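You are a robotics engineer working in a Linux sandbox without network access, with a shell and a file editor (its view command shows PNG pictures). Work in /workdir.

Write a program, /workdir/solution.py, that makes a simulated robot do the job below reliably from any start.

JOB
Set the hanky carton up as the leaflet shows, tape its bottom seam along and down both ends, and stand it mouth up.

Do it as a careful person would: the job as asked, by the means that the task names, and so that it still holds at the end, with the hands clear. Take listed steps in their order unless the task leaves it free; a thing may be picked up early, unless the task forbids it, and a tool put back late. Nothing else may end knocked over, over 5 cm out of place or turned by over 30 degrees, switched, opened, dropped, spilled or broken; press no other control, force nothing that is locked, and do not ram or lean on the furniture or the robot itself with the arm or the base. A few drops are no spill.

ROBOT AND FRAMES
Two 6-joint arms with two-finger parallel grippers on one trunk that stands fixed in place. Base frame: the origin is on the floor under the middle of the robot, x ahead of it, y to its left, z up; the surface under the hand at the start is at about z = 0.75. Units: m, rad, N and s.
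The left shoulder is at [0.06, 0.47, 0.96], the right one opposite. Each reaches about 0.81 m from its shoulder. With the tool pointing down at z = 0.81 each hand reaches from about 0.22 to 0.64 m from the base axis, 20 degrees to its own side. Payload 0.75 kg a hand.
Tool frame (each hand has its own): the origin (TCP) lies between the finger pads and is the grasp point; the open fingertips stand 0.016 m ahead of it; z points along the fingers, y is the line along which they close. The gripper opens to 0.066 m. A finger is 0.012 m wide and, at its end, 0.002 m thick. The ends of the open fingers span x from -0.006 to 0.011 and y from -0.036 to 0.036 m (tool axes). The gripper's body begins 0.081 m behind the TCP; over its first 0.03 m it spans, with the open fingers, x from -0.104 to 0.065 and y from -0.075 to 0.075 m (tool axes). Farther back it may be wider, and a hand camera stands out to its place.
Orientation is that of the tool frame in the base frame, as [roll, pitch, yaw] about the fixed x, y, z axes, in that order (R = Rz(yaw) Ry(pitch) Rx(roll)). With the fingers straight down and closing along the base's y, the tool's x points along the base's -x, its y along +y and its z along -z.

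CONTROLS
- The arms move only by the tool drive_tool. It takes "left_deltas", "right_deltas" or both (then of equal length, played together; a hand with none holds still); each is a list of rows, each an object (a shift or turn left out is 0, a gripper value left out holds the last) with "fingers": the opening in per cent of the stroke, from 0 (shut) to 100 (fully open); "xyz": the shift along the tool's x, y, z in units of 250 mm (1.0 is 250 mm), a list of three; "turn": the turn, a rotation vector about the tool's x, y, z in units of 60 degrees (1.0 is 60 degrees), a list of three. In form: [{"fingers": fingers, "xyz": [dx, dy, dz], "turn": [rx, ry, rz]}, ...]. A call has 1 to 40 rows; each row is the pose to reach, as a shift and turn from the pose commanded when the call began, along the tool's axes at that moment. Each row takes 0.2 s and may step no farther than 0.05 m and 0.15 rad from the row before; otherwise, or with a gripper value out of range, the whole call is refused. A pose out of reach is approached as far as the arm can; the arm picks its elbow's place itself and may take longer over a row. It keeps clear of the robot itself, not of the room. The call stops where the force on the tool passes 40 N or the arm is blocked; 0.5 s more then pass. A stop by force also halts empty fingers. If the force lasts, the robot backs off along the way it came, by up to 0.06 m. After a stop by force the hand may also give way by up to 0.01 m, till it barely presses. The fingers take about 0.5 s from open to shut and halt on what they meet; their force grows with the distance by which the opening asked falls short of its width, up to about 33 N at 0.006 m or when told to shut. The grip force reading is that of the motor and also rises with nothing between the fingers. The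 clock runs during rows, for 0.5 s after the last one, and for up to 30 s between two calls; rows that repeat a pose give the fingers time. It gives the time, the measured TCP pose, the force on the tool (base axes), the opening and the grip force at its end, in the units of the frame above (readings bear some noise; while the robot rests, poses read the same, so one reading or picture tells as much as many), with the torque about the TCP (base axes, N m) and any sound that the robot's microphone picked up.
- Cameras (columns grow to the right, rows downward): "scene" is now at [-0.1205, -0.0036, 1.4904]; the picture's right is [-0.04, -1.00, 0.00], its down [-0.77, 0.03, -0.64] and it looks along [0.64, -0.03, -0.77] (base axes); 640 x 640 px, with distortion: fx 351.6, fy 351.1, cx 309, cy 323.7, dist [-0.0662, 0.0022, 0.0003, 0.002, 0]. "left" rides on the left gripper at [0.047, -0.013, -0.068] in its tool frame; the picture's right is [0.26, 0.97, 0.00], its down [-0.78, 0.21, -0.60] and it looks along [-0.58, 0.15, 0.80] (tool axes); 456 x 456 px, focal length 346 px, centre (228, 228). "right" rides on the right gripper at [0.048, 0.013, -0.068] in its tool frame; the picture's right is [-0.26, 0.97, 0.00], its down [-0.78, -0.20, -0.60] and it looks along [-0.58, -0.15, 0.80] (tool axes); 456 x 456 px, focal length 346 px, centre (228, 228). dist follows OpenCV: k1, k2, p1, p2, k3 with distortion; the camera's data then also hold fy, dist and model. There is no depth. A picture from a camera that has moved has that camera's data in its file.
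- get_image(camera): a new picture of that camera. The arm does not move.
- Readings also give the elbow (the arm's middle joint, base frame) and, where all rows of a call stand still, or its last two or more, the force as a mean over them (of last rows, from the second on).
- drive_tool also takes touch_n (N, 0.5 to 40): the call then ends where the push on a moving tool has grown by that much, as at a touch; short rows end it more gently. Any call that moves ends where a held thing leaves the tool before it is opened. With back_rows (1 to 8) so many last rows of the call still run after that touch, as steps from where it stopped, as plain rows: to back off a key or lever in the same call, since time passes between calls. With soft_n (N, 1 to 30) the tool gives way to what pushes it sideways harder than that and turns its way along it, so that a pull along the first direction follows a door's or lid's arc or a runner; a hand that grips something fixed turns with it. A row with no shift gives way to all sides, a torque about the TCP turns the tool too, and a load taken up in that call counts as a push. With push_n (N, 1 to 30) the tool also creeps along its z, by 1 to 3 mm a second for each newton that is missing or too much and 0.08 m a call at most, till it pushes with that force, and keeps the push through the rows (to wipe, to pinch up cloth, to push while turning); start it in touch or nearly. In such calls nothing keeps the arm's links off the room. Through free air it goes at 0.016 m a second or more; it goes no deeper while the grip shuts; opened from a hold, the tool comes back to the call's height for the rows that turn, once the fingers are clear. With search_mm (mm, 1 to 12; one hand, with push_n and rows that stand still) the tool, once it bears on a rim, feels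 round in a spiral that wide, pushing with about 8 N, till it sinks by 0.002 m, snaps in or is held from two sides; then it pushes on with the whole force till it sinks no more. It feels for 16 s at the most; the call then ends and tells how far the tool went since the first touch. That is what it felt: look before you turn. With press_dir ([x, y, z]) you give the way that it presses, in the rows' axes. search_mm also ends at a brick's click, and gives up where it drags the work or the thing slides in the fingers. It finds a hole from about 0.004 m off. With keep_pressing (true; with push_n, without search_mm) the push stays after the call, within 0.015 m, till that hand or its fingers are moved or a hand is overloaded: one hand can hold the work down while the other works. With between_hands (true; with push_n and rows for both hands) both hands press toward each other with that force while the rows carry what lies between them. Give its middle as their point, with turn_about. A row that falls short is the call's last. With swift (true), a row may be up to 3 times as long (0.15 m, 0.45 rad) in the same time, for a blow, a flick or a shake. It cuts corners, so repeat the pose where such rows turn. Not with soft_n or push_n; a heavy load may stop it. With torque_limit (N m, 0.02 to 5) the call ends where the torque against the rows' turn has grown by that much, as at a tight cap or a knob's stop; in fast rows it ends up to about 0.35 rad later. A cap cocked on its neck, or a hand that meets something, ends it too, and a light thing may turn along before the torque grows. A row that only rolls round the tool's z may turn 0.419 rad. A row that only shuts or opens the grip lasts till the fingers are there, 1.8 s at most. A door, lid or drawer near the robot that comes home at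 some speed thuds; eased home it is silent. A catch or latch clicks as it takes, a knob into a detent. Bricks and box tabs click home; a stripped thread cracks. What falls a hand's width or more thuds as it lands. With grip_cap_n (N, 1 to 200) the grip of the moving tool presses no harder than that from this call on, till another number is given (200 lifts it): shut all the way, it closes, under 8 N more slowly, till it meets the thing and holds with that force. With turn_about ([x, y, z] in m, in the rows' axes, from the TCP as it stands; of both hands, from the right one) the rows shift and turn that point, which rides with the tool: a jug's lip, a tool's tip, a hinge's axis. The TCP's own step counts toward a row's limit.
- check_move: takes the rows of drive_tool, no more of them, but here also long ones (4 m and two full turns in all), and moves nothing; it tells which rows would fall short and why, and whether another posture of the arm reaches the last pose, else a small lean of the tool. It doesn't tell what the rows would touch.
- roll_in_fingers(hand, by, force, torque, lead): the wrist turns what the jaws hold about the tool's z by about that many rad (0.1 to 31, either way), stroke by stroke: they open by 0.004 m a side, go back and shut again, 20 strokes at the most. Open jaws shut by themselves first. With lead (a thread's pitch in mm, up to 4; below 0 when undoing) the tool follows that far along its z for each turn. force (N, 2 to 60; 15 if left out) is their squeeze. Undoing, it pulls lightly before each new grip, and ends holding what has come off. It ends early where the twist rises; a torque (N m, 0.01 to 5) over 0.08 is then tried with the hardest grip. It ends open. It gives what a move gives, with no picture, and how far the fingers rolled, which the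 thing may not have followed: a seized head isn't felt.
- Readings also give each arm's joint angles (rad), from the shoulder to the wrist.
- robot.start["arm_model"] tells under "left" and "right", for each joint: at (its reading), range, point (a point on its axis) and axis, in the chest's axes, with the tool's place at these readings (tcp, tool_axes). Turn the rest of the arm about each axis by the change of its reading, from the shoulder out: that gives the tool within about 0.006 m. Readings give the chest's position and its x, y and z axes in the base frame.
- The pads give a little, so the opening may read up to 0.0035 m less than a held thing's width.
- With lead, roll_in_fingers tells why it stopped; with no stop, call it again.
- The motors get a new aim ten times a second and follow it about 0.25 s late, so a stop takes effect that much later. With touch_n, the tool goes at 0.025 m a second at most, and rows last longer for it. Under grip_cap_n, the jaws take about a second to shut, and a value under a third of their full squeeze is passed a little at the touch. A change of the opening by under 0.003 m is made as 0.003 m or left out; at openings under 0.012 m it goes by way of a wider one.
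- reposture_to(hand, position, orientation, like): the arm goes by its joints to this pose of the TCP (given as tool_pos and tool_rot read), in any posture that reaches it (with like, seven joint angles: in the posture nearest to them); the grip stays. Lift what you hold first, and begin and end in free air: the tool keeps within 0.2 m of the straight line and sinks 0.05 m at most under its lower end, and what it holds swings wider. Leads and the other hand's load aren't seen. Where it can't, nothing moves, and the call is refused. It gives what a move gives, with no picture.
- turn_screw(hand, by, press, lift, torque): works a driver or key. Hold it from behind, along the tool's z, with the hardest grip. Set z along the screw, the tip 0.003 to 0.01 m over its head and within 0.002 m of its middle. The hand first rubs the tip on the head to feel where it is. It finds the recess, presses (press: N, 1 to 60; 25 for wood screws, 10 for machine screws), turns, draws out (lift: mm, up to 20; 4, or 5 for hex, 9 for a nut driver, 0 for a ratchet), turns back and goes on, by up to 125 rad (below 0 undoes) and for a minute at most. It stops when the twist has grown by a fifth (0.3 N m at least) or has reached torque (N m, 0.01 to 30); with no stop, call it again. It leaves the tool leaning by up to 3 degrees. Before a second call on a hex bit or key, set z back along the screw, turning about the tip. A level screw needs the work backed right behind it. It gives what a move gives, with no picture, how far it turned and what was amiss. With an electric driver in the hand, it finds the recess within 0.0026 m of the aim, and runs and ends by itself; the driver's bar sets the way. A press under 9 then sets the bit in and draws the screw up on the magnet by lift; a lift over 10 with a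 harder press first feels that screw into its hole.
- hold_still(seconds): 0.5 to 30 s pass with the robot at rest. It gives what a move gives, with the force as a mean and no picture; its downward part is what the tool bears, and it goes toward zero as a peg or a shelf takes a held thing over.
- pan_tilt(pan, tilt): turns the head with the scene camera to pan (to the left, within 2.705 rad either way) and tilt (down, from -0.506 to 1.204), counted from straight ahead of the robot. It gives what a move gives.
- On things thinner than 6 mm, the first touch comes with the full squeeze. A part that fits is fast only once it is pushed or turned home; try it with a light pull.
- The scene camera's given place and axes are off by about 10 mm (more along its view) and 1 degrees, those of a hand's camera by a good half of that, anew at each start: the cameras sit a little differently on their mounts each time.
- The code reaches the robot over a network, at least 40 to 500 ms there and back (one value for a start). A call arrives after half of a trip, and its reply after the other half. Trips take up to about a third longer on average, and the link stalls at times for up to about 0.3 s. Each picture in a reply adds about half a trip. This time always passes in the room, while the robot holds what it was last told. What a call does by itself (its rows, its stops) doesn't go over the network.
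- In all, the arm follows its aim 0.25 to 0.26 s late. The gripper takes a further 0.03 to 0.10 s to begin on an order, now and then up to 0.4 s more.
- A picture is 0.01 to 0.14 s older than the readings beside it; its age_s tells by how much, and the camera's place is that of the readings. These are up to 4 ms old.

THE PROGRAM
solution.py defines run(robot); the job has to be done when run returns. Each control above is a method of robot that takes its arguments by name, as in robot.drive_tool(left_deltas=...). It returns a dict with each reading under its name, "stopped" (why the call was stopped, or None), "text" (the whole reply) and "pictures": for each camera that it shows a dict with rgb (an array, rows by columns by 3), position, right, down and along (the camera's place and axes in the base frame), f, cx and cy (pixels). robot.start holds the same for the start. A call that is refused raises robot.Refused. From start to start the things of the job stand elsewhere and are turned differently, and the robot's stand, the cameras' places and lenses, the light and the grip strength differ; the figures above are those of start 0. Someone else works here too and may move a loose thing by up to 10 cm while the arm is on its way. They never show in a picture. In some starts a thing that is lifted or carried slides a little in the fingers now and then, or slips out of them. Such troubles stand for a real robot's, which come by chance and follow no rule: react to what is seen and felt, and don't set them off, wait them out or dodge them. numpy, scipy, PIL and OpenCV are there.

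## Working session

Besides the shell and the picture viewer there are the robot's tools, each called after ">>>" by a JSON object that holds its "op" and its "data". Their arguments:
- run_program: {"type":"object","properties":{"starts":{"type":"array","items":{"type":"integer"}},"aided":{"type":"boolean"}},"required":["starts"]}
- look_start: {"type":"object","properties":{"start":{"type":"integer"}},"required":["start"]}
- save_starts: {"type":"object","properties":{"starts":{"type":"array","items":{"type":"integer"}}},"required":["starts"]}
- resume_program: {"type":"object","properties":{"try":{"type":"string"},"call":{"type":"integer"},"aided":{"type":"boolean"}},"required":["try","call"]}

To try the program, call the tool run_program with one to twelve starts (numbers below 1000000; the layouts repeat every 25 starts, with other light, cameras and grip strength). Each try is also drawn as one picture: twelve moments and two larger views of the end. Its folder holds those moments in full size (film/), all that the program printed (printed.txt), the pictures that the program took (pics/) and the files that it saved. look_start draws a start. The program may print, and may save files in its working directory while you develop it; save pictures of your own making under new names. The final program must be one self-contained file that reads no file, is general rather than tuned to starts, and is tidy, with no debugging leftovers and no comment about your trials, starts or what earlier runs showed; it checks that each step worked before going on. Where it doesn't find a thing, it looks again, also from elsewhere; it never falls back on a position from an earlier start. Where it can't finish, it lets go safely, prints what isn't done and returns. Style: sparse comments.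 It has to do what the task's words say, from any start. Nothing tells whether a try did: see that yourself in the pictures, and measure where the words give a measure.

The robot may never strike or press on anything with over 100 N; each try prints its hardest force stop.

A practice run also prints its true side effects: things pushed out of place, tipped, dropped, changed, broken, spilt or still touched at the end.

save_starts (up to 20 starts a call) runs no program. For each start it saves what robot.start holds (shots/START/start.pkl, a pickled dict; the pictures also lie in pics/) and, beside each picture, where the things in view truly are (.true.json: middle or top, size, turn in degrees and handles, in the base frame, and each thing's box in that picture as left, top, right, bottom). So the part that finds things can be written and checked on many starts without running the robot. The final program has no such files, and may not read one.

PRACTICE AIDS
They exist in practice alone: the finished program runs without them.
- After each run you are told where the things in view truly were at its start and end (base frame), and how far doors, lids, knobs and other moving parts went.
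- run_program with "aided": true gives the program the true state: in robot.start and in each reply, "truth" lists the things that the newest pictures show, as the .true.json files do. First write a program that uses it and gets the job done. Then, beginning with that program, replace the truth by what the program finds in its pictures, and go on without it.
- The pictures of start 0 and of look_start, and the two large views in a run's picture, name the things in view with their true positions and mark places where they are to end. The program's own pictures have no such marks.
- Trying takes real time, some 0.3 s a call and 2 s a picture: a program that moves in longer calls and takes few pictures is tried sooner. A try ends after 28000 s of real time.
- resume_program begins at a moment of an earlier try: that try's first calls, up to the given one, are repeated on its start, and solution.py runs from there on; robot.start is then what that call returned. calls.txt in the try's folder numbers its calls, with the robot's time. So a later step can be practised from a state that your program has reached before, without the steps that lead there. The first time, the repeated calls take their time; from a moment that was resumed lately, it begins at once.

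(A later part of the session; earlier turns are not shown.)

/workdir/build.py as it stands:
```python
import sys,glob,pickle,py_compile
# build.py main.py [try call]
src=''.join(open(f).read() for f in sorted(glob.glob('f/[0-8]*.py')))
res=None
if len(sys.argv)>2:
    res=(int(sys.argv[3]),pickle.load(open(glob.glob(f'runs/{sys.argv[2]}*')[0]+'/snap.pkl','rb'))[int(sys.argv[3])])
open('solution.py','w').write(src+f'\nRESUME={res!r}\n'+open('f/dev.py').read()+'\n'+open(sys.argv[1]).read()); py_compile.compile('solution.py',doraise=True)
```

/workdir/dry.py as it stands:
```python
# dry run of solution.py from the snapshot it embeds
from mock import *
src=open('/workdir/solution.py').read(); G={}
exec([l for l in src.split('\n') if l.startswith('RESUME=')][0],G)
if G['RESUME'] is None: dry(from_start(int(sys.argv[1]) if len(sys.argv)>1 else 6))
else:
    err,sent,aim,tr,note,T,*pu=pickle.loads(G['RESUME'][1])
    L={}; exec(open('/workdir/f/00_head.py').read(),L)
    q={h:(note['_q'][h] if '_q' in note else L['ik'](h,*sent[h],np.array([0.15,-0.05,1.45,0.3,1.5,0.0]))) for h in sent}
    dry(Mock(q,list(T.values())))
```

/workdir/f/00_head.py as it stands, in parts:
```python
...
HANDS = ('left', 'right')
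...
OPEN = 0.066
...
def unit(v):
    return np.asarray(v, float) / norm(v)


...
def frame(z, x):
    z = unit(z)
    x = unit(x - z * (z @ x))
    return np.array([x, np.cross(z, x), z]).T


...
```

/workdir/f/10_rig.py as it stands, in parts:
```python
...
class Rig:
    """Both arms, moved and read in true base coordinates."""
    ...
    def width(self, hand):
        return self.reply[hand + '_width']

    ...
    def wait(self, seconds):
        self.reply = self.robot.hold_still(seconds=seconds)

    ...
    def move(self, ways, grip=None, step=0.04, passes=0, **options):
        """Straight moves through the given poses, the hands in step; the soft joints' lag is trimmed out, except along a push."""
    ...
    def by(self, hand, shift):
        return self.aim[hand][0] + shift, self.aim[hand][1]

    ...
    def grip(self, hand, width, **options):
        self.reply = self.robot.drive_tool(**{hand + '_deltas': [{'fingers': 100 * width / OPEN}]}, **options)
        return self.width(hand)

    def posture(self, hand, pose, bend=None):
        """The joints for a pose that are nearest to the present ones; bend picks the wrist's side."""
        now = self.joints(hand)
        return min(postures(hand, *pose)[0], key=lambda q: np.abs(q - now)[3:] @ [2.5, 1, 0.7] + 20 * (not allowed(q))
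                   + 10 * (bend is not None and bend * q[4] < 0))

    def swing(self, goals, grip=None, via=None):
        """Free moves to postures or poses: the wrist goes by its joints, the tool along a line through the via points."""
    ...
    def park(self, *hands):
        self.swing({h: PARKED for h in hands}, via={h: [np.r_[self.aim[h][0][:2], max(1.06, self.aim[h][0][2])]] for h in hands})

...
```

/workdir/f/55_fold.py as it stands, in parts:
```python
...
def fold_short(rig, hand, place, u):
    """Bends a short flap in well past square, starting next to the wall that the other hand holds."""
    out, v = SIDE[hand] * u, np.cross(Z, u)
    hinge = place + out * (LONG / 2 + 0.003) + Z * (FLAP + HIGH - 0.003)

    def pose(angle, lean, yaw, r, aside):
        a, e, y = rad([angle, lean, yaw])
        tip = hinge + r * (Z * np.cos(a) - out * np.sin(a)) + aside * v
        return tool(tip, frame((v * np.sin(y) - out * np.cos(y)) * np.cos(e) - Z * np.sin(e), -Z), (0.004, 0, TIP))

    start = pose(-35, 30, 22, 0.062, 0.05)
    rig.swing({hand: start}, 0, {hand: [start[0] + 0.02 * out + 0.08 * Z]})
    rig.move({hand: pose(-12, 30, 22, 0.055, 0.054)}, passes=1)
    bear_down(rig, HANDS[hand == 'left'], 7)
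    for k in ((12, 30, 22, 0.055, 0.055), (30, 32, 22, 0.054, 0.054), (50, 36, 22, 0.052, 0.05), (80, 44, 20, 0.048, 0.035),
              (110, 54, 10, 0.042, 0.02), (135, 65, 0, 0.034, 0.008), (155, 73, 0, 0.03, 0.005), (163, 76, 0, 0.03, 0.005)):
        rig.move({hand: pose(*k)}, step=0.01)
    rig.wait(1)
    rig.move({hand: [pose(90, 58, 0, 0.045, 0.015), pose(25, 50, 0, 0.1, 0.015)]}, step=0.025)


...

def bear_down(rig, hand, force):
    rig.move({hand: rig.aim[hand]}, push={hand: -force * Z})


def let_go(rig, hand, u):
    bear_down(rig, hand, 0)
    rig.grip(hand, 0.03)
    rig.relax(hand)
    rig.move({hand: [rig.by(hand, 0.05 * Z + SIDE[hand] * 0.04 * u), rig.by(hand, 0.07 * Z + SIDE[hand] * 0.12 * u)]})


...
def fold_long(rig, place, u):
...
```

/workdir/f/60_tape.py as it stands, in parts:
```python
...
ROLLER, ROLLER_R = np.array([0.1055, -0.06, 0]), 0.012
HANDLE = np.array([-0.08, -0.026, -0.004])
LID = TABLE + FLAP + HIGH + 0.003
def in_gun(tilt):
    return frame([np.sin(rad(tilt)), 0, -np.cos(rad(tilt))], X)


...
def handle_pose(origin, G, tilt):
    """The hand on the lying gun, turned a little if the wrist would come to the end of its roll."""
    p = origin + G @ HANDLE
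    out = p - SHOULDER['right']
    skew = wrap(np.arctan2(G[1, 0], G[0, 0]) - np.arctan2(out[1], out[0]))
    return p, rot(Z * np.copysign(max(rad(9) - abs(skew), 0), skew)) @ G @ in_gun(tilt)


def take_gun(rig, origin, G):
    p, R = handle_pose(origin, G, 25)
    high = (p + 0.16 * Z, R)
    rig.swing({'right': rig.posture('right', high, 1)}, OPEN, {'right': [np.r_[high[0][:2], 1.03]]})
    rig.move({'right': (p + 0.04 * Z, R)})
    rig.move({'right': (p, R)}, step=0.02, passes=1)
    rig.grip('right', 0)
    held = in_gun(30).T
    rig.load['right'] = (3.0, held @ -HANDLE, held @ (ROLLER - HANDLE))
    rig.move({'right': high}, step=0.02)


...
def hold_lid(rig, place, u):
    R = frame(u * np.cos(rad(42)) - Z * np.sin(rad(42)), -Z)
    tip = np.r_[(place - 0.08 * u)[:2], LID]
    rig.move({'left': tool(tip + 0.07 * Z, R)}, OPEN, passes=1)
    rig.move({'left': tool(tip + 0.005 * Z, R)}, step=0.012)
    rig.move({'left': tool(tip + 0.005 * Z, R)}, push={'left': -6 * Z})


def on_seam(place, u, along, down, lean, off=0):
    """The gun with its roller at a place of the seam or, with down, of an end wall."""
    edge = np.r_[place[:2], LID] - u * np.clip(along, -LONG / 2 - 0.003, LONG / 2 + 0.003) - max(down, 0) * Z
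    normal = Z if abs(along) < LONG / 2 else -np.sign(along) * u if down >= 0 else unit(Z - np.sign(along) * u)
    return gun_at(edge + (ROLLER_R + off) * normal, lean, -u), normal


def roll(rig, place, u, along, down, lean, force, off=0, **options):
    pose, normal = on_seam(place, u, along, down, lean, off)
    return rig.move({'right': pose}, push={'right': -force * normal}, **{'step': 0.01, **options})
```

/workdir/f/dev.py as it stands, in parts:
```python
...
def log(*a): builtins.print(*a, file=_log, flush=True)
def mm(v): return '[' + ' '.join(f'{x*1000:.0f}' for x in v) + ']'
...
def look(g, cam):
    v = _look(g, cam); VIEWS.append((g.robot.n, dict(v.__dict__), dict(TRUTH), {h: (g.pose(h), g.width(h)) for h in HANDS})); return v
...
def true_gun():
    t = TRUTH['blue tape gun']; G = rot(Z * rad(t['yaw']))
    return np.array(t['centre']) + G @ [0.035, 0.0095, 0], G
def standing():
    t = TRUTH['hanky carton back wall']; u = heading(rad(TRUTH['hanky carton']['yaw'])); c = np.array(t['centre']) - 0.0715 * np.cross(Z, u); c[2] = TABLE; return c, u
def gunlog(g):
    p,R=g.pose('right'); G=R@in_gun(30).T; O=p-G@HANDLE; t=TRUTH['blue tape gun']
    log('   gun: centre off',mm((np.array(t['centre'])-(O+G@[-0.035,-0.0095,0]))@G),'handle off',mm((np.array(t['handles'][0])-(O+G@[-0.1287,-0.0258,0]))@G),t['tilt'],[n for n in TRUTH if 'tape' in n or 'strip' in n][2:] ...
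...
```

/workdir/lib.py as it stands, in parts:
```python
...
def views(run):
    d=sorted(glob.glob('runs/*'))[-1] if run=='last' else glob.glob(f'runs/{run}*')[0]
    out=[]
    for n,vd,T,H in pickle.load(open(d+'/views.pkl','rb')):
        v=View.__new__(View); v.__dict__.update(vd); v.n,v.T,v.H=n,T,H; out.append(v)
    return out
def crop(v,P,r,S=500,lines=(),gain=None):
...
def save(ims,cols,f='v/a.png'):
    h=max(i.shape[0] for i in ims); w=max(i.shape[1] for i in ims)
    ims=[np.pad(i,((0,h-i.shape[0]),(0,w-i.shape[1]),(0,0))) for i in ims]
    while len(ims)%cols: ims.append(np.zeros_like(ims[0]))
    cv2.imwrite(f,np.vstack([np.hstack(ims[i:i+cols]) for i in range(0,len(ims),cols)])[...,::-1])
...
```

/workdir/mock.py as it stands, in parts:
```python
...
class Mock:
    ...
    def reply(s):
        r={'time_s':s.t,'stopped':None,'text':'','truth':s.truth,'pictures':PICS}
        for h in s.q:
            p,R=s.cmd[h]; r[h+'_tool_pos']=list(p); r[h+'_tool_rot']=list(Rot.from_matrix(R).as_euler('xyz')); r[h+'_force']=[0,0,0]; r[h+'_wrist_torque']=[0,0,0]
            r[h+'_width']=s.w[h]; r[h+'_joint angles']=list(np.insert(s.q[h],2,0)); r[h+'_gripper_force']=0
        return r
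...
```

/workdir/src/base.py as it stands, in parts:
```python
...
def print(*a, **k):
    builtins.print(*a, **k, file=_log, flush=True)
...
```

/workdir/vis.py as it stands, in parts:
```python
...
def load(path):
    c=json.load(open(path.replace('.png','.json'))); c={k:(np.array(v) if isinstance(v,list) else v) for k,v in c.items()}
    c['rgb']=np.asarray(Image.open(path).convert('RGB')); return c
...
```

```bash
cd /workdir; ./L | cut -c1-170 | sed -n '7,13p;18,80p'; python3 - <<'E'
from lib import *
vs=views('last')
save([crop(v,[0.44,-0.12,0.93],130,400) for v in vs[2:]],4)
E
```

```text
68 110s m l[457 83 978] e[8 6 5] F[-0 5 5] W=86 lB=40 [326 8 875] -92/90
69 111s m l[447 74 963] e[13 6 14] F[3 1 9] W=86 fB=-4 lB=66 bT=-2 fT=3 [324 8 875] -92/90
70 112s m l[436 73 959] e[15 -1 31] F[4 -2 20] W=85 bB=-4 fB=-8 lB=72 bT=-11 fT=11 [316 7 874] -91/90
71 113s m l[408 82 914] e[-3 -5 -5] F[3 -3 1] W=85 lB=141 bT=-21 [310 13 875] -91/91
72 114s m l[412 93 919] e[3 -3 2] F[4 -6 1] W=85 lB=143 bT=-20 fT=2 [310 33 879] -95/91
73 115s m l[414 97 921] e[6 -2 7] F[6 -7 4] W=85 lB=145 bT=-21 fT=2 [311 40 881] -96/91
74 117s wait W=85 lB=146 bT=-21 fT=2 [311 41 881] -96/91
79 124s m l[459 64 1027] e[0 1 -1] F[-4 2 -1] W=87 lB=95 bT=-9 [315 12 875] -91/90
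80 125s m l[459 42 978] e[0 -1 0] F[1 -1 2] W=87 lB=95 bT=-9 [315 12 875] -91/90
81 126s g l[459 42 976] e[0 -1 -2] F[-1 2 2] w2 W=87 lB=84 bT=-9 [312 12 876] -91/90
82 128s sw r[428 -153 992] e[-1 -1 3] F[1 1 1] w0 W=87 lB=84 bT=-9 [312 12 876] -91/90
84 130s m r[434 -127 992] e[0 -0 -0] F[-2 -3 1] W=87 lB=84 bT=-9 [312 12 875] -91/90
85 131s m l[458 42 975] e[-0 -1 -3] F[-1 1 20] W=87 lB=84 bT=-16 [308 12 880] -91/93
86 132s m r[441 -109 993] e[6 -5 1] F[-3 -4 0] W=87 lB=84 rB=12 bT=-19 [306 12 882] -91/93
87 133s m r[440 -92 987] e[5 -4 2] F[-2 -5 2] W=87 lB=84 rB=29 bT=-20 [306 12 882] -91/94
88 134s m r[438 -78 978] e[7 -4 5] F[-1 -3 2] W=88 lB=84 rB=46 bT=-24 [303 10 883] -91/95
89 135s m r[422 -67 953] e[5 -2 3] F[-0 -2 2] W=92 lB=84 rB=80 bT=-25 [302 -1 883] -91/95
90 137s m r[398 -66 930] e[-6 5 2] F[-3 -2 3] W=92 lB=84 rB=110 bT=-25 [302 -1 883] -91/95
91 138s m r[395 -82 924] e[2 1 5] F[-4 -5 5] W=92 lB=84 rB=133 bT=-25 [302 -1 883] -91/95
92 139s m r[396 -91 922] e[6 1 6] F[-0 -0 4] W=92 lB=84 rB=152 bT=-25 [302 -1 883] -91/95
93 140s m r[395 -92 922] e[5 3 7] F[2 2 8] W=92 lB=84 rB=156 bT=-25 [302 -2 883] -91/95
94 142s wait W=92 lB=84 rB=156 bT=-25 [302 -2 883] -91/95
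95 144s m r[399 -70 1031] e[-1 -1 -2] F[0 0 -1] W=90 bB=2 lB=84 rB=88 bT=-25 [302 4 883] -91/95
96 145s m r[350 -220 1057] e[-0 -1 4] F[3 1 -0] W=89 bB=2 lB=84 rB=88 bT=-25 [302 6 883] -91/95
97 147s m l[471 30 978] e[0 2 -0] F[1 0 3] W=87 lB=84 rB=88 bT=-10 [393 -95 877] -45/90
98 148s m l[471 31 977] e[1 2 -1] F[-1 1 2] W=87 lB=84 rB=88 bT=-10 [393 -95 877] -45/90
99 150s g l[471 29 977] e[0 -0 -1] F[-2 3 0] w30 W=87 lB=84 rB=88 bT=-10 [395 -98 875] -45/90
100 151s m l[388 114 1050] e[2 0 4] F[3 -3 0] W=87 lB=84 rB=88 bT=-10 [395 -98 875] -45/90
102 153s sw l[510 65 1048] e[-0 2 -1] F[-5 3 -2] w0 r[372 -171 1050] e[-0 -2 1] F[-2 -2 -1] w0 W=87 lB=84 rB=88 bT=-10 [395 -98 875] -45/90
103 154s m l[513 26 995] e[-2 -1 1] F[-5 4 -0] r[380 -131 995] e[-0 0 1] F[1 -0 1] W=87 lB=84 rB=88 bT=-10 [395 -98 875] -45/90
104 156s m l[502 13 990] e[4 2 -4] F[6 -4 1] r[396 -116 994] e[-1 -2 -0] F[-4 -2 -0] W=87 lB=84 rB=88 bT=-10 [394 -99 876] -45/90
105 157s m l[499 12 989] e[13 13 -2] F[8 -3 0] r[408 -105 992] e[-1 -2 1] F[-6 -6 2] W=88 bB=11 fB=12 lB=84 rB=88 bT=-10 [399 -93 875] -45/90
106 158s m l[497 8 989] e[21 19 6] F[5 3 1] r[420 -93 985] e[1 -1 2] F[-5 -6 3] W=89 bB=17 fB=29 lB=85 rB=88 bT=-10 [402 -91 875] -47/90
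107 159s m l[480 -10 974] e[13 9 5] F[4 3 5] r[429 -85 971] e[2 -1 2] F[-6 -6 4] W=89 bB=55 fB=57 lB=88 rB=88 bT=-13 fT=4 [399 -94 875] -47/91
108 160s m l[473 -18 958] e[9 5 4] F[5 2 4] r[433 -81 958] e[2 -1 3] F[-5 -5 5] W=89 bB=82 fB=79 lB=89 rB=89 bT=-13 fT=4 [399 -94 875] -47/91
109 161s m l[464 -26 952] e[1 -2 9] F[2 7 12] r[434 -80 949] e[3 -0 7] F[-1 -4 12] W=88 bB=90 fB=90 lB=90 rB=90 bT=-14 fT=5 [398 -95 875] -47/91
110 163s wait W=88 bB=90 fB=90 lB=90 rB=90 bT=-14 fT=5 [398 -95 875] -47/91
111 165s m l[465 30 1027] e[-1 -1 -5] F[5 -4 1] r[412 -139 1031] e[-1 -0 -1] F[4 3 1] W=90 bB=49 fB=48 lB=87 rB=88 bT=-11 [394 -96 875] -47/90
113 170s sw r[424 -373 935] e[-0 2 0] F[-0 -0 1] w66 W=90 bB=49 fB=48 lB=87 rB=88 bT=-11 [394 -96 875] -47/90
114 171s m r[424 -372 816] e[0 3 1] F[1 1 1] W=90 bB=49 fB=48 lB=87 rB=88 bT=-11 [394 -96 875] -47/90
116 173s m r[424 -374 775] e[-0 1 -0] F[1 0 1] W=90 bB=49 fB=48 lB=87 rB=88 bT=-11 [394 -96 875] -47/90
117 174s g r[424 -375 775] e[0 -0 0] F[1 0 2] w22 W=90 bB=49 fB=48 lB=87 rB=88 bT=-11 [394 -96 875] -47/90
118 177s m r[428 -373 945] e[4 2 10] F[-1 0 -2] W=90 bB=49 fB=48 lB=87 rB=88 bT=-11 [394 -96 875] -47/90
  !! 119 drive_tool stopped in row 1 (right hand): the held thing left the tool; the commanded pose is now the measured one
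119 178s m l[459 29 1026] e[0 0 0] F[-2 2 -1] W=90 bB=49 fB=48 lB=87 rB=88 bT=-11 [394 -96 875] -47/90
120 181s m l[389 21 958] e[6 1 9] F[4 -4 3] W=90 bB=50 fB=48 lB=87 rB=88 bT=-13 fT=2 [382 -111 875] -40/91
121 182s m l[380 25 928] e[-3 5 -20] F[0 0 1] W=90 bB=49 fB=48 lB=118 rB=88 bT=-13 [355 -104 883] -39/91
   gun: centre off [-86 -28 -175] handle off [-87 -2 -180] 0 []
123 188s sw r[614 -225 1018] e[-1 2 3] F[1 1 1] w0 W=89 bB=48 fB=48 lB=116 rB=88 bT=-12 [342 -96 875] -40/90
124 189s m r[601 -213 1017] e[1 1 1] F[6 1 -2] W=89 bB=48 fB=48 lB=116 rB=88 bT=-12 [342 -96 875] -40/90
   gun: centre off [180 74 273] handle off [315 30 334] 0 []
125 190s m r[582 -192 1015] e[-7 12 -1] F[5 -0 -0] W=89 bB=48 fB=48 lB=116 rB=88 bT=-12 [342 -96 875] -40/90
126 192s m r[581 -193 1067] e[-8 11 1] F[1 -0 -2] W=89 bB=48 fB=48 lB=117 rB=88 bT=-12 [342 -96 875] -40/90
128 193s m r[580 -196 1069] e[-6 6 -4] F[5 1 -1] W=89 bB=48 fB=48 lB=117 rB=88 bT=-12 [342 -96 875] -40/90
129 195s m r[564 -187 1072] e[0 -3 -16] F[5 2 0] W=89 bB=48 fB=48 lB=117 rB=88 bT=-12 [342 -96 875] -40/90
131 200s m r[396 -43 1118] e[-1 0 -13] F[1 0 -2] W=89 bB=48 fB=48 lB=118 rB=88 bT=-12 [342 -96 875] -40/90
   gun: centre off [304 183 262] handle off [399 126 322] 0 []
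133 202s m l[337 57 1000] e[0 -1 1] F[2 -3 -0] W=89 bB=48 fB=48 lB=88 rB=88 bT=-12 [342 -96 875] -40/90
134 204s sw l[433 356 1128] e[-0 2 -1] F[-4 -0 -2] w66 W=89 bB=48 fB=48 lB=88 rB=88 bT=-12 [342 -96 875] -40/90
136 210s m r[233 93 1082] e[-2 0 -18] F[0 -5 -1] W=89 bB=48 fB=48 lB=88 rB=88 bT=-12 [342 -96 875] -40/90
   gun: centre off [471 69 258] handle off [516 33 319] 0 []
```

View /workdir/v/a.png

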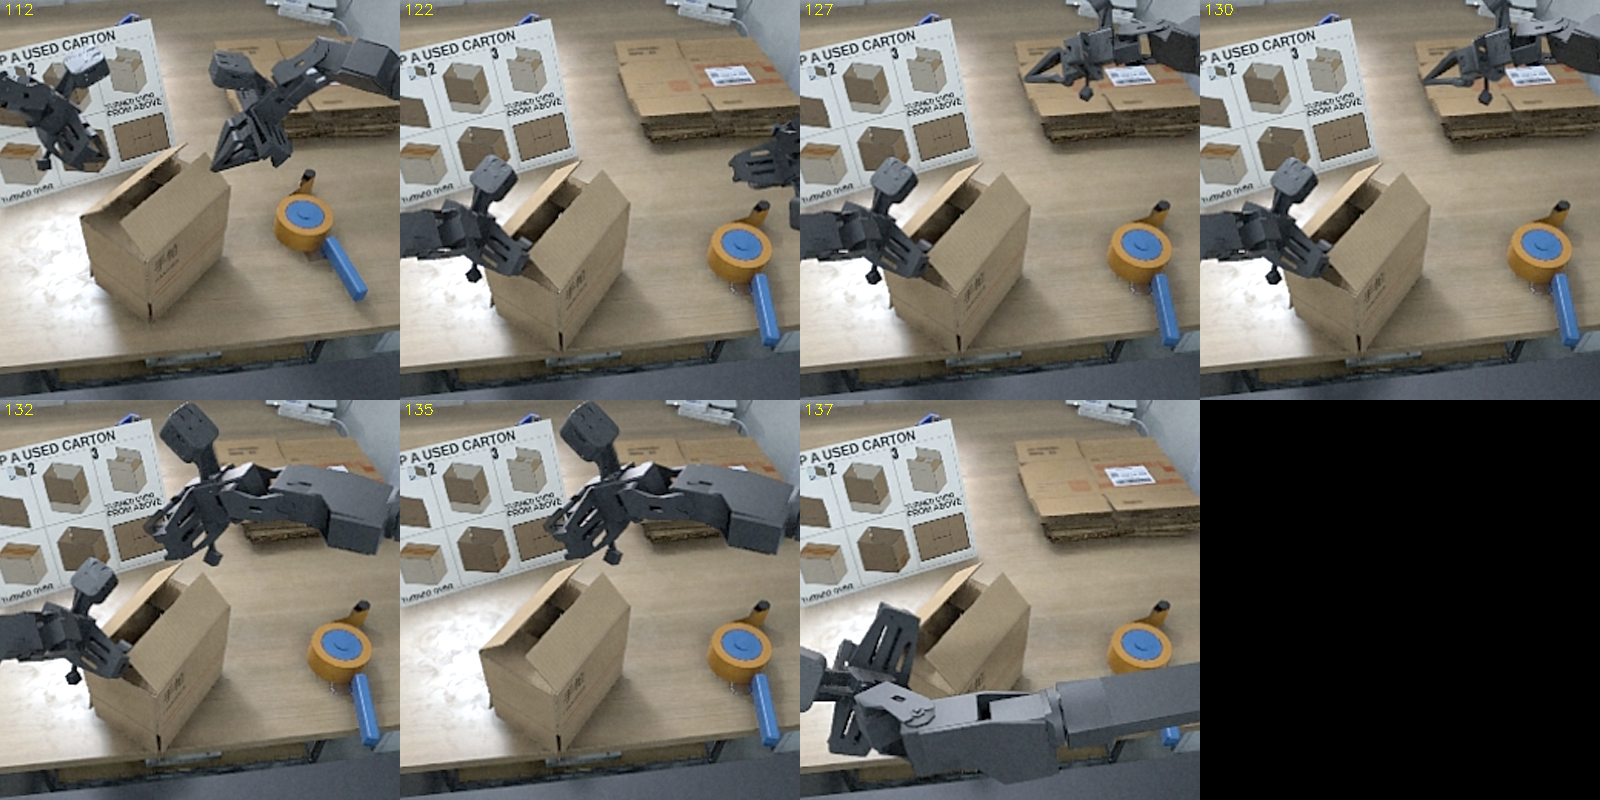

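```bash
cd /workdir; python3 - <<'E'
from lib import *
rec=pickle.load(open('runs/030_start6/rec.pkl','rb'))
for n,r,s,h in rec:
    if 115<n<121: print(n,r['time_s'],r['right_tool_pos'],r['right_tool_rot'],r['right_width'],r['right_gripper_force'],r['right_force'],r['right_wrist_torque'])
s=open('f/55_fold.py').read()
s=s.replace("""def bear_down(rig, hand, force):
    rig.move({hand: rig.aim[hand]}, push={hand: -force * Z})


""","").replace("    bear_down(rig, hand, 0)\n","").replace("    bear_down(rig, HANDS[hand == 'left'], 7)\n","")
open('f/55_fold.py','w').write(s)
E
cat > m/c.py <<'E'
def main(robot):
    g=Rig(robot); g.look('scene'); QUIET[0]=True
    def rel(tag):
        g.look('scene'); p,R=g.pose('right'); t=TRUTH['blue tape gun']; C,H=np.array(t['centre']),np.array(t['handles'][0])
        d=(C-H)@R; tilt=np.degrees(np.arctan2(d[2],d[0])); gx=unit([d[0],0,d[2]]); gz=np.cross(gx,Y)*-1; e=(p-H)@R
        log(tag,f'tilt {tilt:.1f} tcp in gun x {e@gx*1000-128.7:.0f} z {-e@np.cross(gx,Y)*1000:.0f} w{g.width("right")*1000:.1f} gf{g.reply["right_gripper_force"]}',mm(C),t['yaw'],t['tilt'])
    first=True
    for tilt,x,z in ((25,-0.08,-0.004),(25,-0.072,0.0),(33,-0.075,0.0),(33,-0.075,-0.008)):
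        O,G=true_gun(); HANDLE[:]=[x,-0.026,z]; p,R=handle_pose(O,G,tilt); log('---',tilt,x,z)
        if first:
            high=(p+0.16*Z,R); g.swing({'right':g.posture('right',high,1)},OPEN); first=False
            L=np.array([0.45,-0.05,0.86]); g.swing({'left':(L,frame([0,-1,-0.55],-Z))},OPEN)
        g.move({'right':(p+0.04*Z,R)}); g.move({'right':(p,R)},step=0.02,passes=1); g.grip('right',0); rel('grip')
        held=in_gun(30).T; g.load['right']=(3.0,held@-HANDLE,held@(ROLLER-HANDLE))
        g.move({'right':(p+0.025*Z,R)},step=0.008); rel('25')
        g.move({'right':(p+0.06*Z,R)},step=0.02); rel('60'); g.look('left')
        g.wait(4); rel('wait')
        g.move({'right':[(p+0.06*Z+0.04*Y,R),(p+0.1*Z,R),(p+0.06*Z,R)]}); rel('shake')
        g.move({'right':(p+0.003*Z,R)},step=0.012); g.load['right']=(0,Z,Z); g.grip('right',OPEN); g.move({'right':(p+0.05*Z,R)}); g.look('scene')
E
python3 build.py m/c.py 019 28 && python3 dry.py | tail | cut -c1-150
```

```text
116 173.0 [0.4218, -0.3693, 0.7748] [-3.095, -0.433, 0.042] 0.0659 0.2 [0.8, 0.2, 0.6] [0.09, -0.03, -0.03]
118 176.7 [0.4283, -0.3693, 0.9454] [-3.089, -0.475, 0.04] 0.0265 0.1 [-0.7, 0.0, -2.4] [-0.02, -0.08, 0.01]
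119 178.0 [0.4294, -0.3689, 0.9481] [-3.088, -0.482, 0.038] 0.0 23.6 [0.0, 0.6, 0.0] [-0.02, 0.06, 0.0]
120 180.7 [0.4294, -0.3689, 0.9481] [-3.085, -0.482, 0.038] 0.0 24.4 [-0.5, 0.1, 0.3] [-0.07, 0.07, 0.01]
call 23 right p=[ 0.418 -0.37   0.808] q=[ 0.32  0.21  2.41 -1.69  0.09 -1.21] margin=321 ['1:jump1.0'] 
call 32 right p=[ 0.429 -0.367  0.836] q=[ 0.32  0.14  2.39 -1.37  0.1  -1.54] margin=330 ['1:jump0.7'] 
call 41 right p=[ 0.427 -0.368  0.826] q=[ 0.32  0.17  2.4  -1.62  0.09 -1.28] margin=332 ['1:jump0.6'] 
```

>>> {"op": "resume_program", "data": {"try": "019_start6", "call": 28, "aided": true}}

```text
start 6: the program ran to its end; ended at 138 s after 75 calls; force stops 0; side effects: none; picture: runs/031_start6/film.png
truly, at the start (base frame, m): hanky carton middle [0.466, 0.077, 0.751], turned -97.0 degrees; hanky carton left bottom flap middle [0.384, 0.123, 0.757], turned to 0.0 degrees (shut 90.0, open 0.0); hanky carton back bottom flap middle [0.359, -0.05, 0.76], turned to 0.0 degrees (shut 90.0, open 0.0); hanky carton front bottom flap middle [0.377, 0.089, 0.751], turned to 0.0 degrees (shut 90.0, open 0.0); hanky carton left wall middle [0.471, 0.112, 0.757], turned to 2.0 degrees (shut 90.0, open 0.0); hanky carton back wall middle [0.449, -0.062, 0.76], turned to 178.0 degrees (shut 90.0, open 0.0); hanky carton left top flap middle [0.557, 0.101, 0.757], turned to 0.0 degrees (shut 90.0, open 0.0); hanky carton back top flap middle [0.538, -0.073, 0.76], turned to 0.0 degrees (shut 90.0, open 0.0); blue tape gun middle [0.466, -0.352, 0.779], turned 8.0 degrees; marker pen middle [0.605, 0.375, 0.759], turned 7.0 degrees; new tape roll middle [0.605, 0.465, 0.774], turned -90.0 degrees
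truly, at the end (base frame, m): blue tape gun middle [0.472, -0.338, 0.779], turned 4.0 degrees; hanky carton back wall middle [0.449, -0.062, 0.76], turned to 178.0 degrees (shut 90.0, open 0.0); hanky carton back top flap middle [0.538, -0.073, 0.76], turned to 0.0 degrees (shut 90.0, open 0.0); hanky carton back bottom flap middle [0.359, -0.05, 0.76], turned to 0.0 degrees (shut 90.0, open 0.0); hanky carton front bottom flap middle [0.377, 0.089, 0.751], turned to 0.0 degrees (shut 90.0, open 0.0); hanky carton left wall middle [0.471, 0.112, 0.757], turned to 2.0 degrees (shut 90.0, open 0.0); hanky carton left top flap middle [0.557, 0.101, 0.757], turned to 0.0 degrees (shut 90.0, open 0.0); hanky carton left bottom flap middle [0.384, 0.123, 0.757], turned to 0.0 degrees (shut 90.0, open 0.0); carton leaflet middle [0.796, 0.104, 0.883], turned -73.0 degrees; flat cup carton first short base flap middle [0.814, -0.371, 0.786], turned to 0.1 degrees (shut 90.0, open 0.0); flat cup carton second long base flap middle [0.814, -0.406, 0.783], turned to 0.0 degrees (shut 90.0, open 0.0); flat sock carton first short base flap middle [0.818, -0.358, 0.78], turned to 0.0 degrees (shut 90.0, open 0.0); flat tea carton first short base flap middle [0.818, -0.373, 0.774], turned to 0.1 degrees (shut 90.0, open 0.0); flat sock carton second long base flap middle [0.815, -0.411, 0.777], turned to -0.0 degrees (shut 90.0, open 0.0); flat tea carton second long base flap middle [0.818, -0.395, 0.77], turned to -0.0 degrees (shut 90.0, open 0.0); flat candle carton first short base flap middle [0.824, -0.369, 0.761], turned to 0.1 degrees (shut 90.0, open 0.0)
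truly, parts that move: hanky carton left bottom flap turns from 90 (shut) to 0 (open) degrees: 0 at the start, 0 to 0 on the way, 0 at the end; hanky carton back bottom flap turns from 90 (shut) to 0 (open) degrees: 0 at the start, 0 to 0 on the way, 0 at the end; hanky carton front bottom flap turns from 90 (shut) to 0 (open) degrees: 0 at the start, 0 to 0 on the way, 0 at the end; hanky carton left wall turns from 90 (shut) to 0 (open) degrees: 2 at the start, 2 to 2 on the way, 2 at the end; hanky carton back wall turns from 90 (shut) to 0 (open) degrees: 178 at the start, 178 to 178 on the way, 178 at the end; hanky carton left top flap turns from 90 (shut) to 0 (open) degrees: 0 at the start, 0 to 0 on the way, 0 at the end; hanky carton back top flap turns from 90 (shut) to 0 (open) degrees: 0 at the start, 0 to 0 on the way, 0 at the end; hanky carton right top flap turns from 90 (shut) to 0 (open) degrees: -0 at the start, -0 to -0 on the way, -0 at the end
```

```bash
cd /workdir; ./L | cut -c1-170; python3 - <<'E'
from lib import *
vs=[v for v in views('last') if v.name=='left']
save([crop(v,v.H['right'][0][0]+[0,0,0.02],130,450)[::-1,::-1] for v in vs],4)
E
```

```text
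/workdir/runs/031_start6
--- 25 -0.08 -0.004
grip tilt 24.5 tcp in gun x -81 z -5 w21.9 gf30.6 [467 -349 779] 7.0 0
25 tilt 27.5 tcp in gun x -82 z -6 w21.9 gf30.7 [470 -350 807] 5.0 3
60 tilt 27.5 tcp in gun x -82 z -6 w21.9 gf31.4 [473 -349 844] 6.0 2
wait tilt 27.6 tcp in gun x -82 z -5 w21.9 gf30.8 [473 -347 845] 6.0 2
shake tilt 27.3 tcp in gun x -82 z -6 w21.9 gf30.8 [473 -348 845] 6.0 2
--- 25 -0.072 0.0
grip tilt 24.7 tcp in gun x -74 z -1 w21.9 gf30.6 [469 -346 779] 3.0 0
25 tilt 27.8 tcp in gun x -75 z -1 w21.9 gf30.7 [474 -346 806] 5.0 3
60 tilt 27.9 tcp in gun x -74 z -1 w21.9 gf30.9 [474 -342 842] 5.0 3
wait tilt 28.7 tcp in gun x -75 z -1 w21.9 gf31.5 [475 -342 843] 5.0 3
shake tilt 28.1 tcp in gun x -75 z -1 w21.9 gf31.5 [475 -342 844] 5.0 3
--- 33 -0.075 0.0
grip tilt 33.3 tcp in gun x -75 z 1 w21.9 gf30.8 [472 -342 779] 3.0 0
25 tilt 35.9 tcp in gun x -76 z 0 w21.6 gf30.8 [470 -342 804] 5.0 3
60 tilt 35.6 tcp in gun x -75 z -0 w21.6 gf31.2 [476 -342 842] 4.0 2
wait tilt 35.3 tcp in gun x -75 z -0 w21.6 gf30.9 [477 -341 844] 4.0 2
shake tilt 35.8 tcp in gun x -74 z 1 w21.6 gf31.0 [474 -341 842] 5.0 3
--- 33 -0.075 -0.008
grip tilt 33.2 tcp in gun x -74 z -8 w21.9 gf31.3 [473 -340 779] 3.0 0
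25 tilt 34.5 tcp in gun x -74 z -9 w21.9 gf30.9 [474 -339 807] 4.0 1
60 tilt 34.4 tcp in gun x -73 z -8 w21.9 gf31.0 [472 -339 841] 4.0 2
wait tilt 34.5 tcp in gun x -74 z -8 w21.9 gf31.0 [473 -338 842] 4.0 1
shake tilt 34.8 tcp in gun x -74 z -8 w21.9 gf30.9 [476 -338 843] 3.0 1
```

View /workdir/v/a.png

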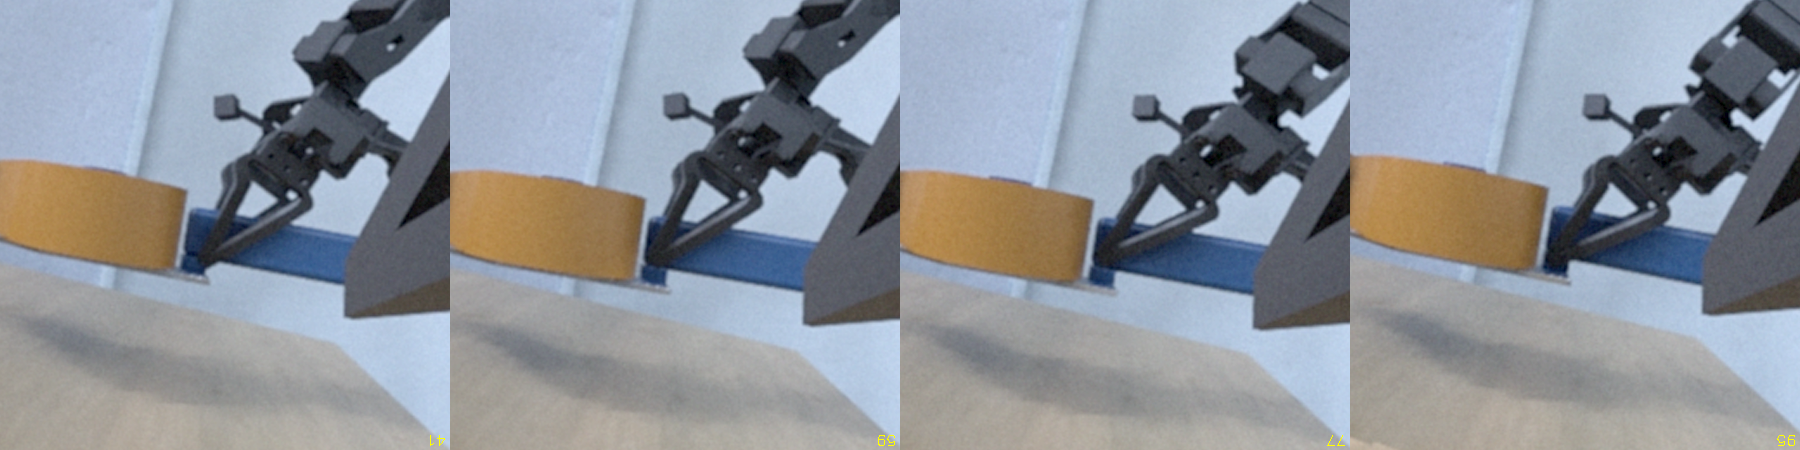

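```bash
cd /workdir; sed -i 's/HANDLE = np.array(\[-0.08, -0.026, -0.004\])/HANDLE = np.array([-0.078, -0.026, -0.006])/; s/handle_pose(origin, G, 25)/handle_pose(origin, G, 27)/' f/60_tape.py
cat > m/a.py <<'E'
def main(robot):
    g=Rig(robot); g.look('scene')
    fold_long(g,*standing()); g.look('scene')
    hold_lid(g,*standing())
    for k in range(3):
        g.look('scene'); take_gun(g,*true_gun())
        c,u=standing()
        a=on_seam(c,u,-1,0.05,-35,0.035)[0]
        try: g.swing({'right':g.posture('right',a,1)},via={'right':[np.r_[g.aim['right'][0][:2],1.08],np.r_[a[0][:2],1.11]]})
        except Trouble: pass
        if g.width('right')>0.015: break
        g.load['right']=(0,Z,Z); g.park('right')
    g.look('scene')
    roll(g,c,u,-1,0.05,-35,0,0.015,passes=1); gunlog(g)
    roll(g,c,u,-1,0.05,-35,3)
    roll(g,c,u,-1,0,-35,3); g.look('scene')
    roll(g,c,u,-1,-1,-35,3)
    roll(g,c,u,-0.1,0,-30,4); g.look('scene')
    roll(g,c,u,0.03,0,0,4); g.look('scene'); gunlog(g)
    g.move({'left':g.by('left',0.05*Z-0.06*u)}); g.park('left'); g.look('scene')
    roll(g,c,u,0.1,0,45,5); g.look('scene'); gunlog(g)
E
python3 build.py m/a.py 029 97 && python3 dry.py | tail | cut -c1-150
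```

```text
call 19 right p=[ 0.432 -0.367  0.95 ] q=[ 0.31 -0.12  2.19 -0.15  0.56 -2.77] margin=276 ['0:jump0.6'] 
call 27 right p=[ 0.432 -0.367  0.95 ] q=[ 0.31 -0.12  2.19 -0.15  0.56 -2.77] margin=276 ['0:jump0.6'] 
call 35 right p=[ 0.432 -0.367  0.95 ] q=[ 0.31 -0.12  2.19 -0.15  0.56 -2.77] margin=276 ['0:jump0.6'] 
```

>>> {"op": "resume_program", "data": {"try": "029_start6", "call": 97, "aided": true}}

```text
start 6: the program ran to its end; ended at 210 s after 39 calls; force stops 0; side effects: tape gun is still touched; picture: runs/032_start6/film.png
truly, at the start (base frame, m): hanky carton middle [0.466, 0.077, 0.751], turned -97.0 degrees; hanky carton left bottom flap middle [0.384, 0.123, 0.757], turned to 0.0 degrees (shut 90.0, open 0.0); hanky carton back bottom flap middle [0.359, -0.05, 0.76], turned to 0.0 degrees (shut 90.0, open 0.0); hanky carton front bottom flap middle [0.377, 0.089, 0.751], turned to 0.0 degrees (shut 90.0, open 0.0); hanky carton left wall middle [0.471, 0.112, 0.757], turned to 2.0 degrees (shut 90.0, open 0.0); hanky carton back wall middle [0.449, -0.062, 0.76], turned to 178.0 degrees (shut 90.0, open 0.0); hanky carton left top flap middle [0.557, 0.101, 0.757], turned to 0.0 degrees (shut 90.0, open 0.0); hanky carton back top flap middle [0.538, -0.073, 0.76], turned to 0.0 degrees (shut 90.0, open 0.0); blue tape gun middle [0.466, -0.352, 0.779], turned 8.0 degrees; marker pen middle [0.605, 0.375, 0.759], turned 7.0 degrees; new tape roll middle [0.605, 0.465, 0.774], turned -90.0 degrees
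truly, at the end (base frame, m): hanky carton middle [0.382, -0.096, 0.876], turned -49.0 degrees; blue tape gun middle [0.322, 0.076, 1.078], turned -53.0 degrees; hanky carton left wall middle [0.365, 0.032, 0.875], turned to 90.6 degrees (shut 90.0, open 0.0); hanky carton back bottom flap middle [0.462, -0.024, 0.93], turned to 90.4 degrees (shut 90.0, open 0.0); hanky carton front bottom flap middle [0.408, -0.073, 0.93], turned to 90.3 degrees (shut 90.0, open 0.0); hanky carton back wall middle [0.488, 0.0, 0.876], turned to 89.4 degrees (shut 90.0, open 0.0); hanky carton front top flap middle [0.382, -0.096, 0.785], turned to 0.2 degrees (shut 90.0, open 0.0); new tape roll middle [0.605, 0.465, 0.774], turned -90.0 degrees; marker pen middle [0.605, 0.375, 0.759], turned 7.0 degrees
truly, parts that move: hanky carton left bottom flap turns from 90 (shut) to 0 (open) degrees: 0 at the start, 0 to 139.8 on the way, 90.3 at the end; hanky carton back bottom flap turns from 90 (shut) to 0 (open) degrees: 0 at the start, -1.1 to 90.4 on the way, 90.4 at the end; hanky carton front bottom flap turns from 90 (shut) to 0 (open) degrees: 0 at the start, -2 to 90.4 on the way, 90.3 at the end; hanky carton left wall turns from 90 (shut) to 0 (open) degrees: 2 at the start, 2 to 92.8 on the way, 90.6 at the end; hanky carton back wall turns from 90 (shut) to 0 (open) degrees: 178 at the start, 87.2 to 178 on the way, 89.4 at the end; hanky carton left top flap turns from 90 (shut) to 0 (open) degrees: 0 at the start, 0 to 0 on the way, -0 at the end; hanky carton back top flap turns from 90 (shut) to 0 (open) degrees: 0 at the start, -2.3 to 7.9 on the way, 1.2 at the end; hanky carton right bottom flap turns from 90 (shut) to 0 (open) degrees: -0 at the start, -0 to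 151.5 on the way, 90.4 at the end
```

```bash
cd /workdir; ./L | cut -c1-170 ; python3 - <<'E'
from lib import *
vs=views('last')
save([crop(v,[0.44,-0.10,0.97],125,440) for v in vs[-6:]],3)
E
```

```text
/workdir/runs/032_start6
99 152s sw l[502 58 1049] e[2 -0 0] F[-5 3 -2] w0 r[361 -174 1050] e[-2 -1 2] F[-2 0 -0] w0 W=87 lB=81 rB=88 [384 -101 875] -45/90
101 154s m l[507 24 995] e[2 0 1] F[-5 4 -1] r[369 -135 993] e[-1 1 -2] F[-1 -0 0] W=87 lB=81 rB=88 [384 -101 875] -45/90
102 156s m l[492 10 988] e[4 3 -6] F[6 -4 0] r[387 -120 995] e[1 -1 1] F[-5 -4 0] W=88 fB=3 lB=81 rB=88 [383 -101 875] -46/90
103 157s m l[490 8 989] e[14 13 -2] F[7 -2 0] r[398 -109 992] e[-0 -2 1] F[-6 -5 0] W=89 bB=12 fB=11 lB=81 rB=88 [389 -95 875] -47/90
104 158s m l[488 4 987] e[22 20 5] F[8 4 4] r[410 -98 985] e[1 -2 3] F[-6 -7 3] W=90 bB=20 fB=26 lB=82 rB=88 [392 -93 875] -49/90
105 159s m l[495 6 984] e[37 30 15] F[6 13 12] r[420 -90 982] e[3 -2 13] F[-10 -15 14] W=90 bB=23 fB=32 lB=83 rB=88 bT=8 fT=-7 [398 -88 875] -49/90
106 160s m l[458 -25 955] e[4 3 0] F[4 2 7] r[423 -84 953] e[2 0 -2] F[-2 -6 6] W=90 bB=88 fB=87 lB=90 rB=90 bT=-2 fT=7 [384 -98 875] -49/90
107 161s m l[451 -32 952] e[-2 -3 10] F[1 6 14] r[424 -83 950] e[2 1 7] F[-1 -5 12] W=90 bB=90 fB=90 lB=90 rB=90 fT=7 [384 -99 875] -49/90
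108 162s wait W=90 bB=90 fB=90 lB=90 rB=90 fT=7 [384 -99 875] -49/90
109 164s m l[455 26 1027] e[-1 -1 -4] F[5 -5 0] r[401 -143 1032] e[-2 -0 1] F[3 2 0] W=91 bB=49 fB=49 lB=88 rB=88 [381 -97 875] -49/90
111 166s m l[373 21 1014] e[-1 -1 0] F[2 -5 -0] W=91 bB=49 fB=49 lB=88 rB=88 [381 -97 875] -49/90
112 168s m l[374 19 959] e[1 -3 11] F[0 -0 8] W=91 bB=81 fB=80 lB=89 rB=89 [381 -97 875] -49/90
113 168s m l[374 20 952] e[-0 -2 3] F[1 -2 24] W=91 bB=90 fB=90 lB=90 rB=90 [381 -97 875] -49/90
115 173s sw r[425 -374 933] e[-0 1 0] F[0 -1 2] w66 W=91 bB=90 fB=90 lB=90 rB=90 [381 -97 875] -49/90
116 174s m r[426 -370 814] e[0 5 1] F[1 1 0] W=91 bB=90 fB=90 lB=90 rB=90 [381 -97 875] -49/90
118 177s m r[426 -373 773] e[0 2 0] F[1 -0 0] W=91 bB=90 fB=90 lB=90 rB=90 [381 -97 875] -49/90
119 178s g r[426 -374 773] e[1 1 0] F[1 0 2] w22 W=91 bB=90 fB=90 lB=90 rB=90 [381 -97 875] -49/90
120 181s m r[427 -373 937] e[1 2 4] F[0 -0 -6] W=91 bB=90 fB=90 lB=90 rB=90 [381 -97 875] -49/90
121 188s sw r[627 -259 1020] e[-1 2 6] F[0 1 -2] w22 W=91 bB=90 fB=90 lB=90 rB=90 [381 -97 875] -49/90
123 189s m r[616 -245 1015] e[1 1 1] F[7 2 -5] W=91 bB=90 fB=90 lB=90 rB=90 [381 -97 875] -49/90
   gun: centre off [1 -1 -0] handle off [2 -3 -5] 88 []
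  !! 124 drive_tool heard: rip
124 190s m r[606 -239 1015] e[1 -4 2] F[8 -2 -5] W=91 bB=90 fB=90 lB=90 rB=90 [381 -97 875] -49/90
125 192s m r[603 -232 1068] e[-2 3 4] F[2 -1 -4] W=91 bB=90 fB=90 lB=90 rB=90 [381 -97 875] -49/90
127 193s m r[599 -224 1072] e[-3 9 -1] F[4 1 -2] W=91 bB=90 fB=90 lB=90 rB=90 [381 -97 875] -49/90
  !! 128 drive_tool heard: rip
128 194s m r[587 -219 1085] e[3 -8 -2] F[6 -1 2] W=91 bB=90 fB=90 lB=90 rB=90 [381 -97 875] -49/90
  !! 130 drive_tool heard: rip, rip, rip, rip
130 200s m r[442 -48 1126] e[1 -1 -3] F[-2 -4 -0] W=91 bB=90 fB=90 lB=90 rB=90 [381 -97 875] -49/90
   gun: centre off [-1 -2 1] handle off [-1 -2 -3] 87 []
132 201s m l[332 67 999] e[-2 0 -0] F[2 -3 0] W=91 bB=90 fB=90 lB=90 rB=90 [381 -97 875] -49/90
133 204s sw l[432 356 1129] e[-2 3 1] F[-3 1 -3] w66 W=91 bB=90 fB=90 lB=90 rB=90 [381 -97 875] -49/90
  !! 135 drive_tool heard: rip, rip, rip
135 209s m r[302 112 1094] e[-1 1 -5] F[-0 -6 0] W=91 bB=90 fB=90 lB=90 rB=90 [382 -96 876] -49/90
   gun: centre off [-3 -0 3] handle off [-3 -1 -1] 88 []
```

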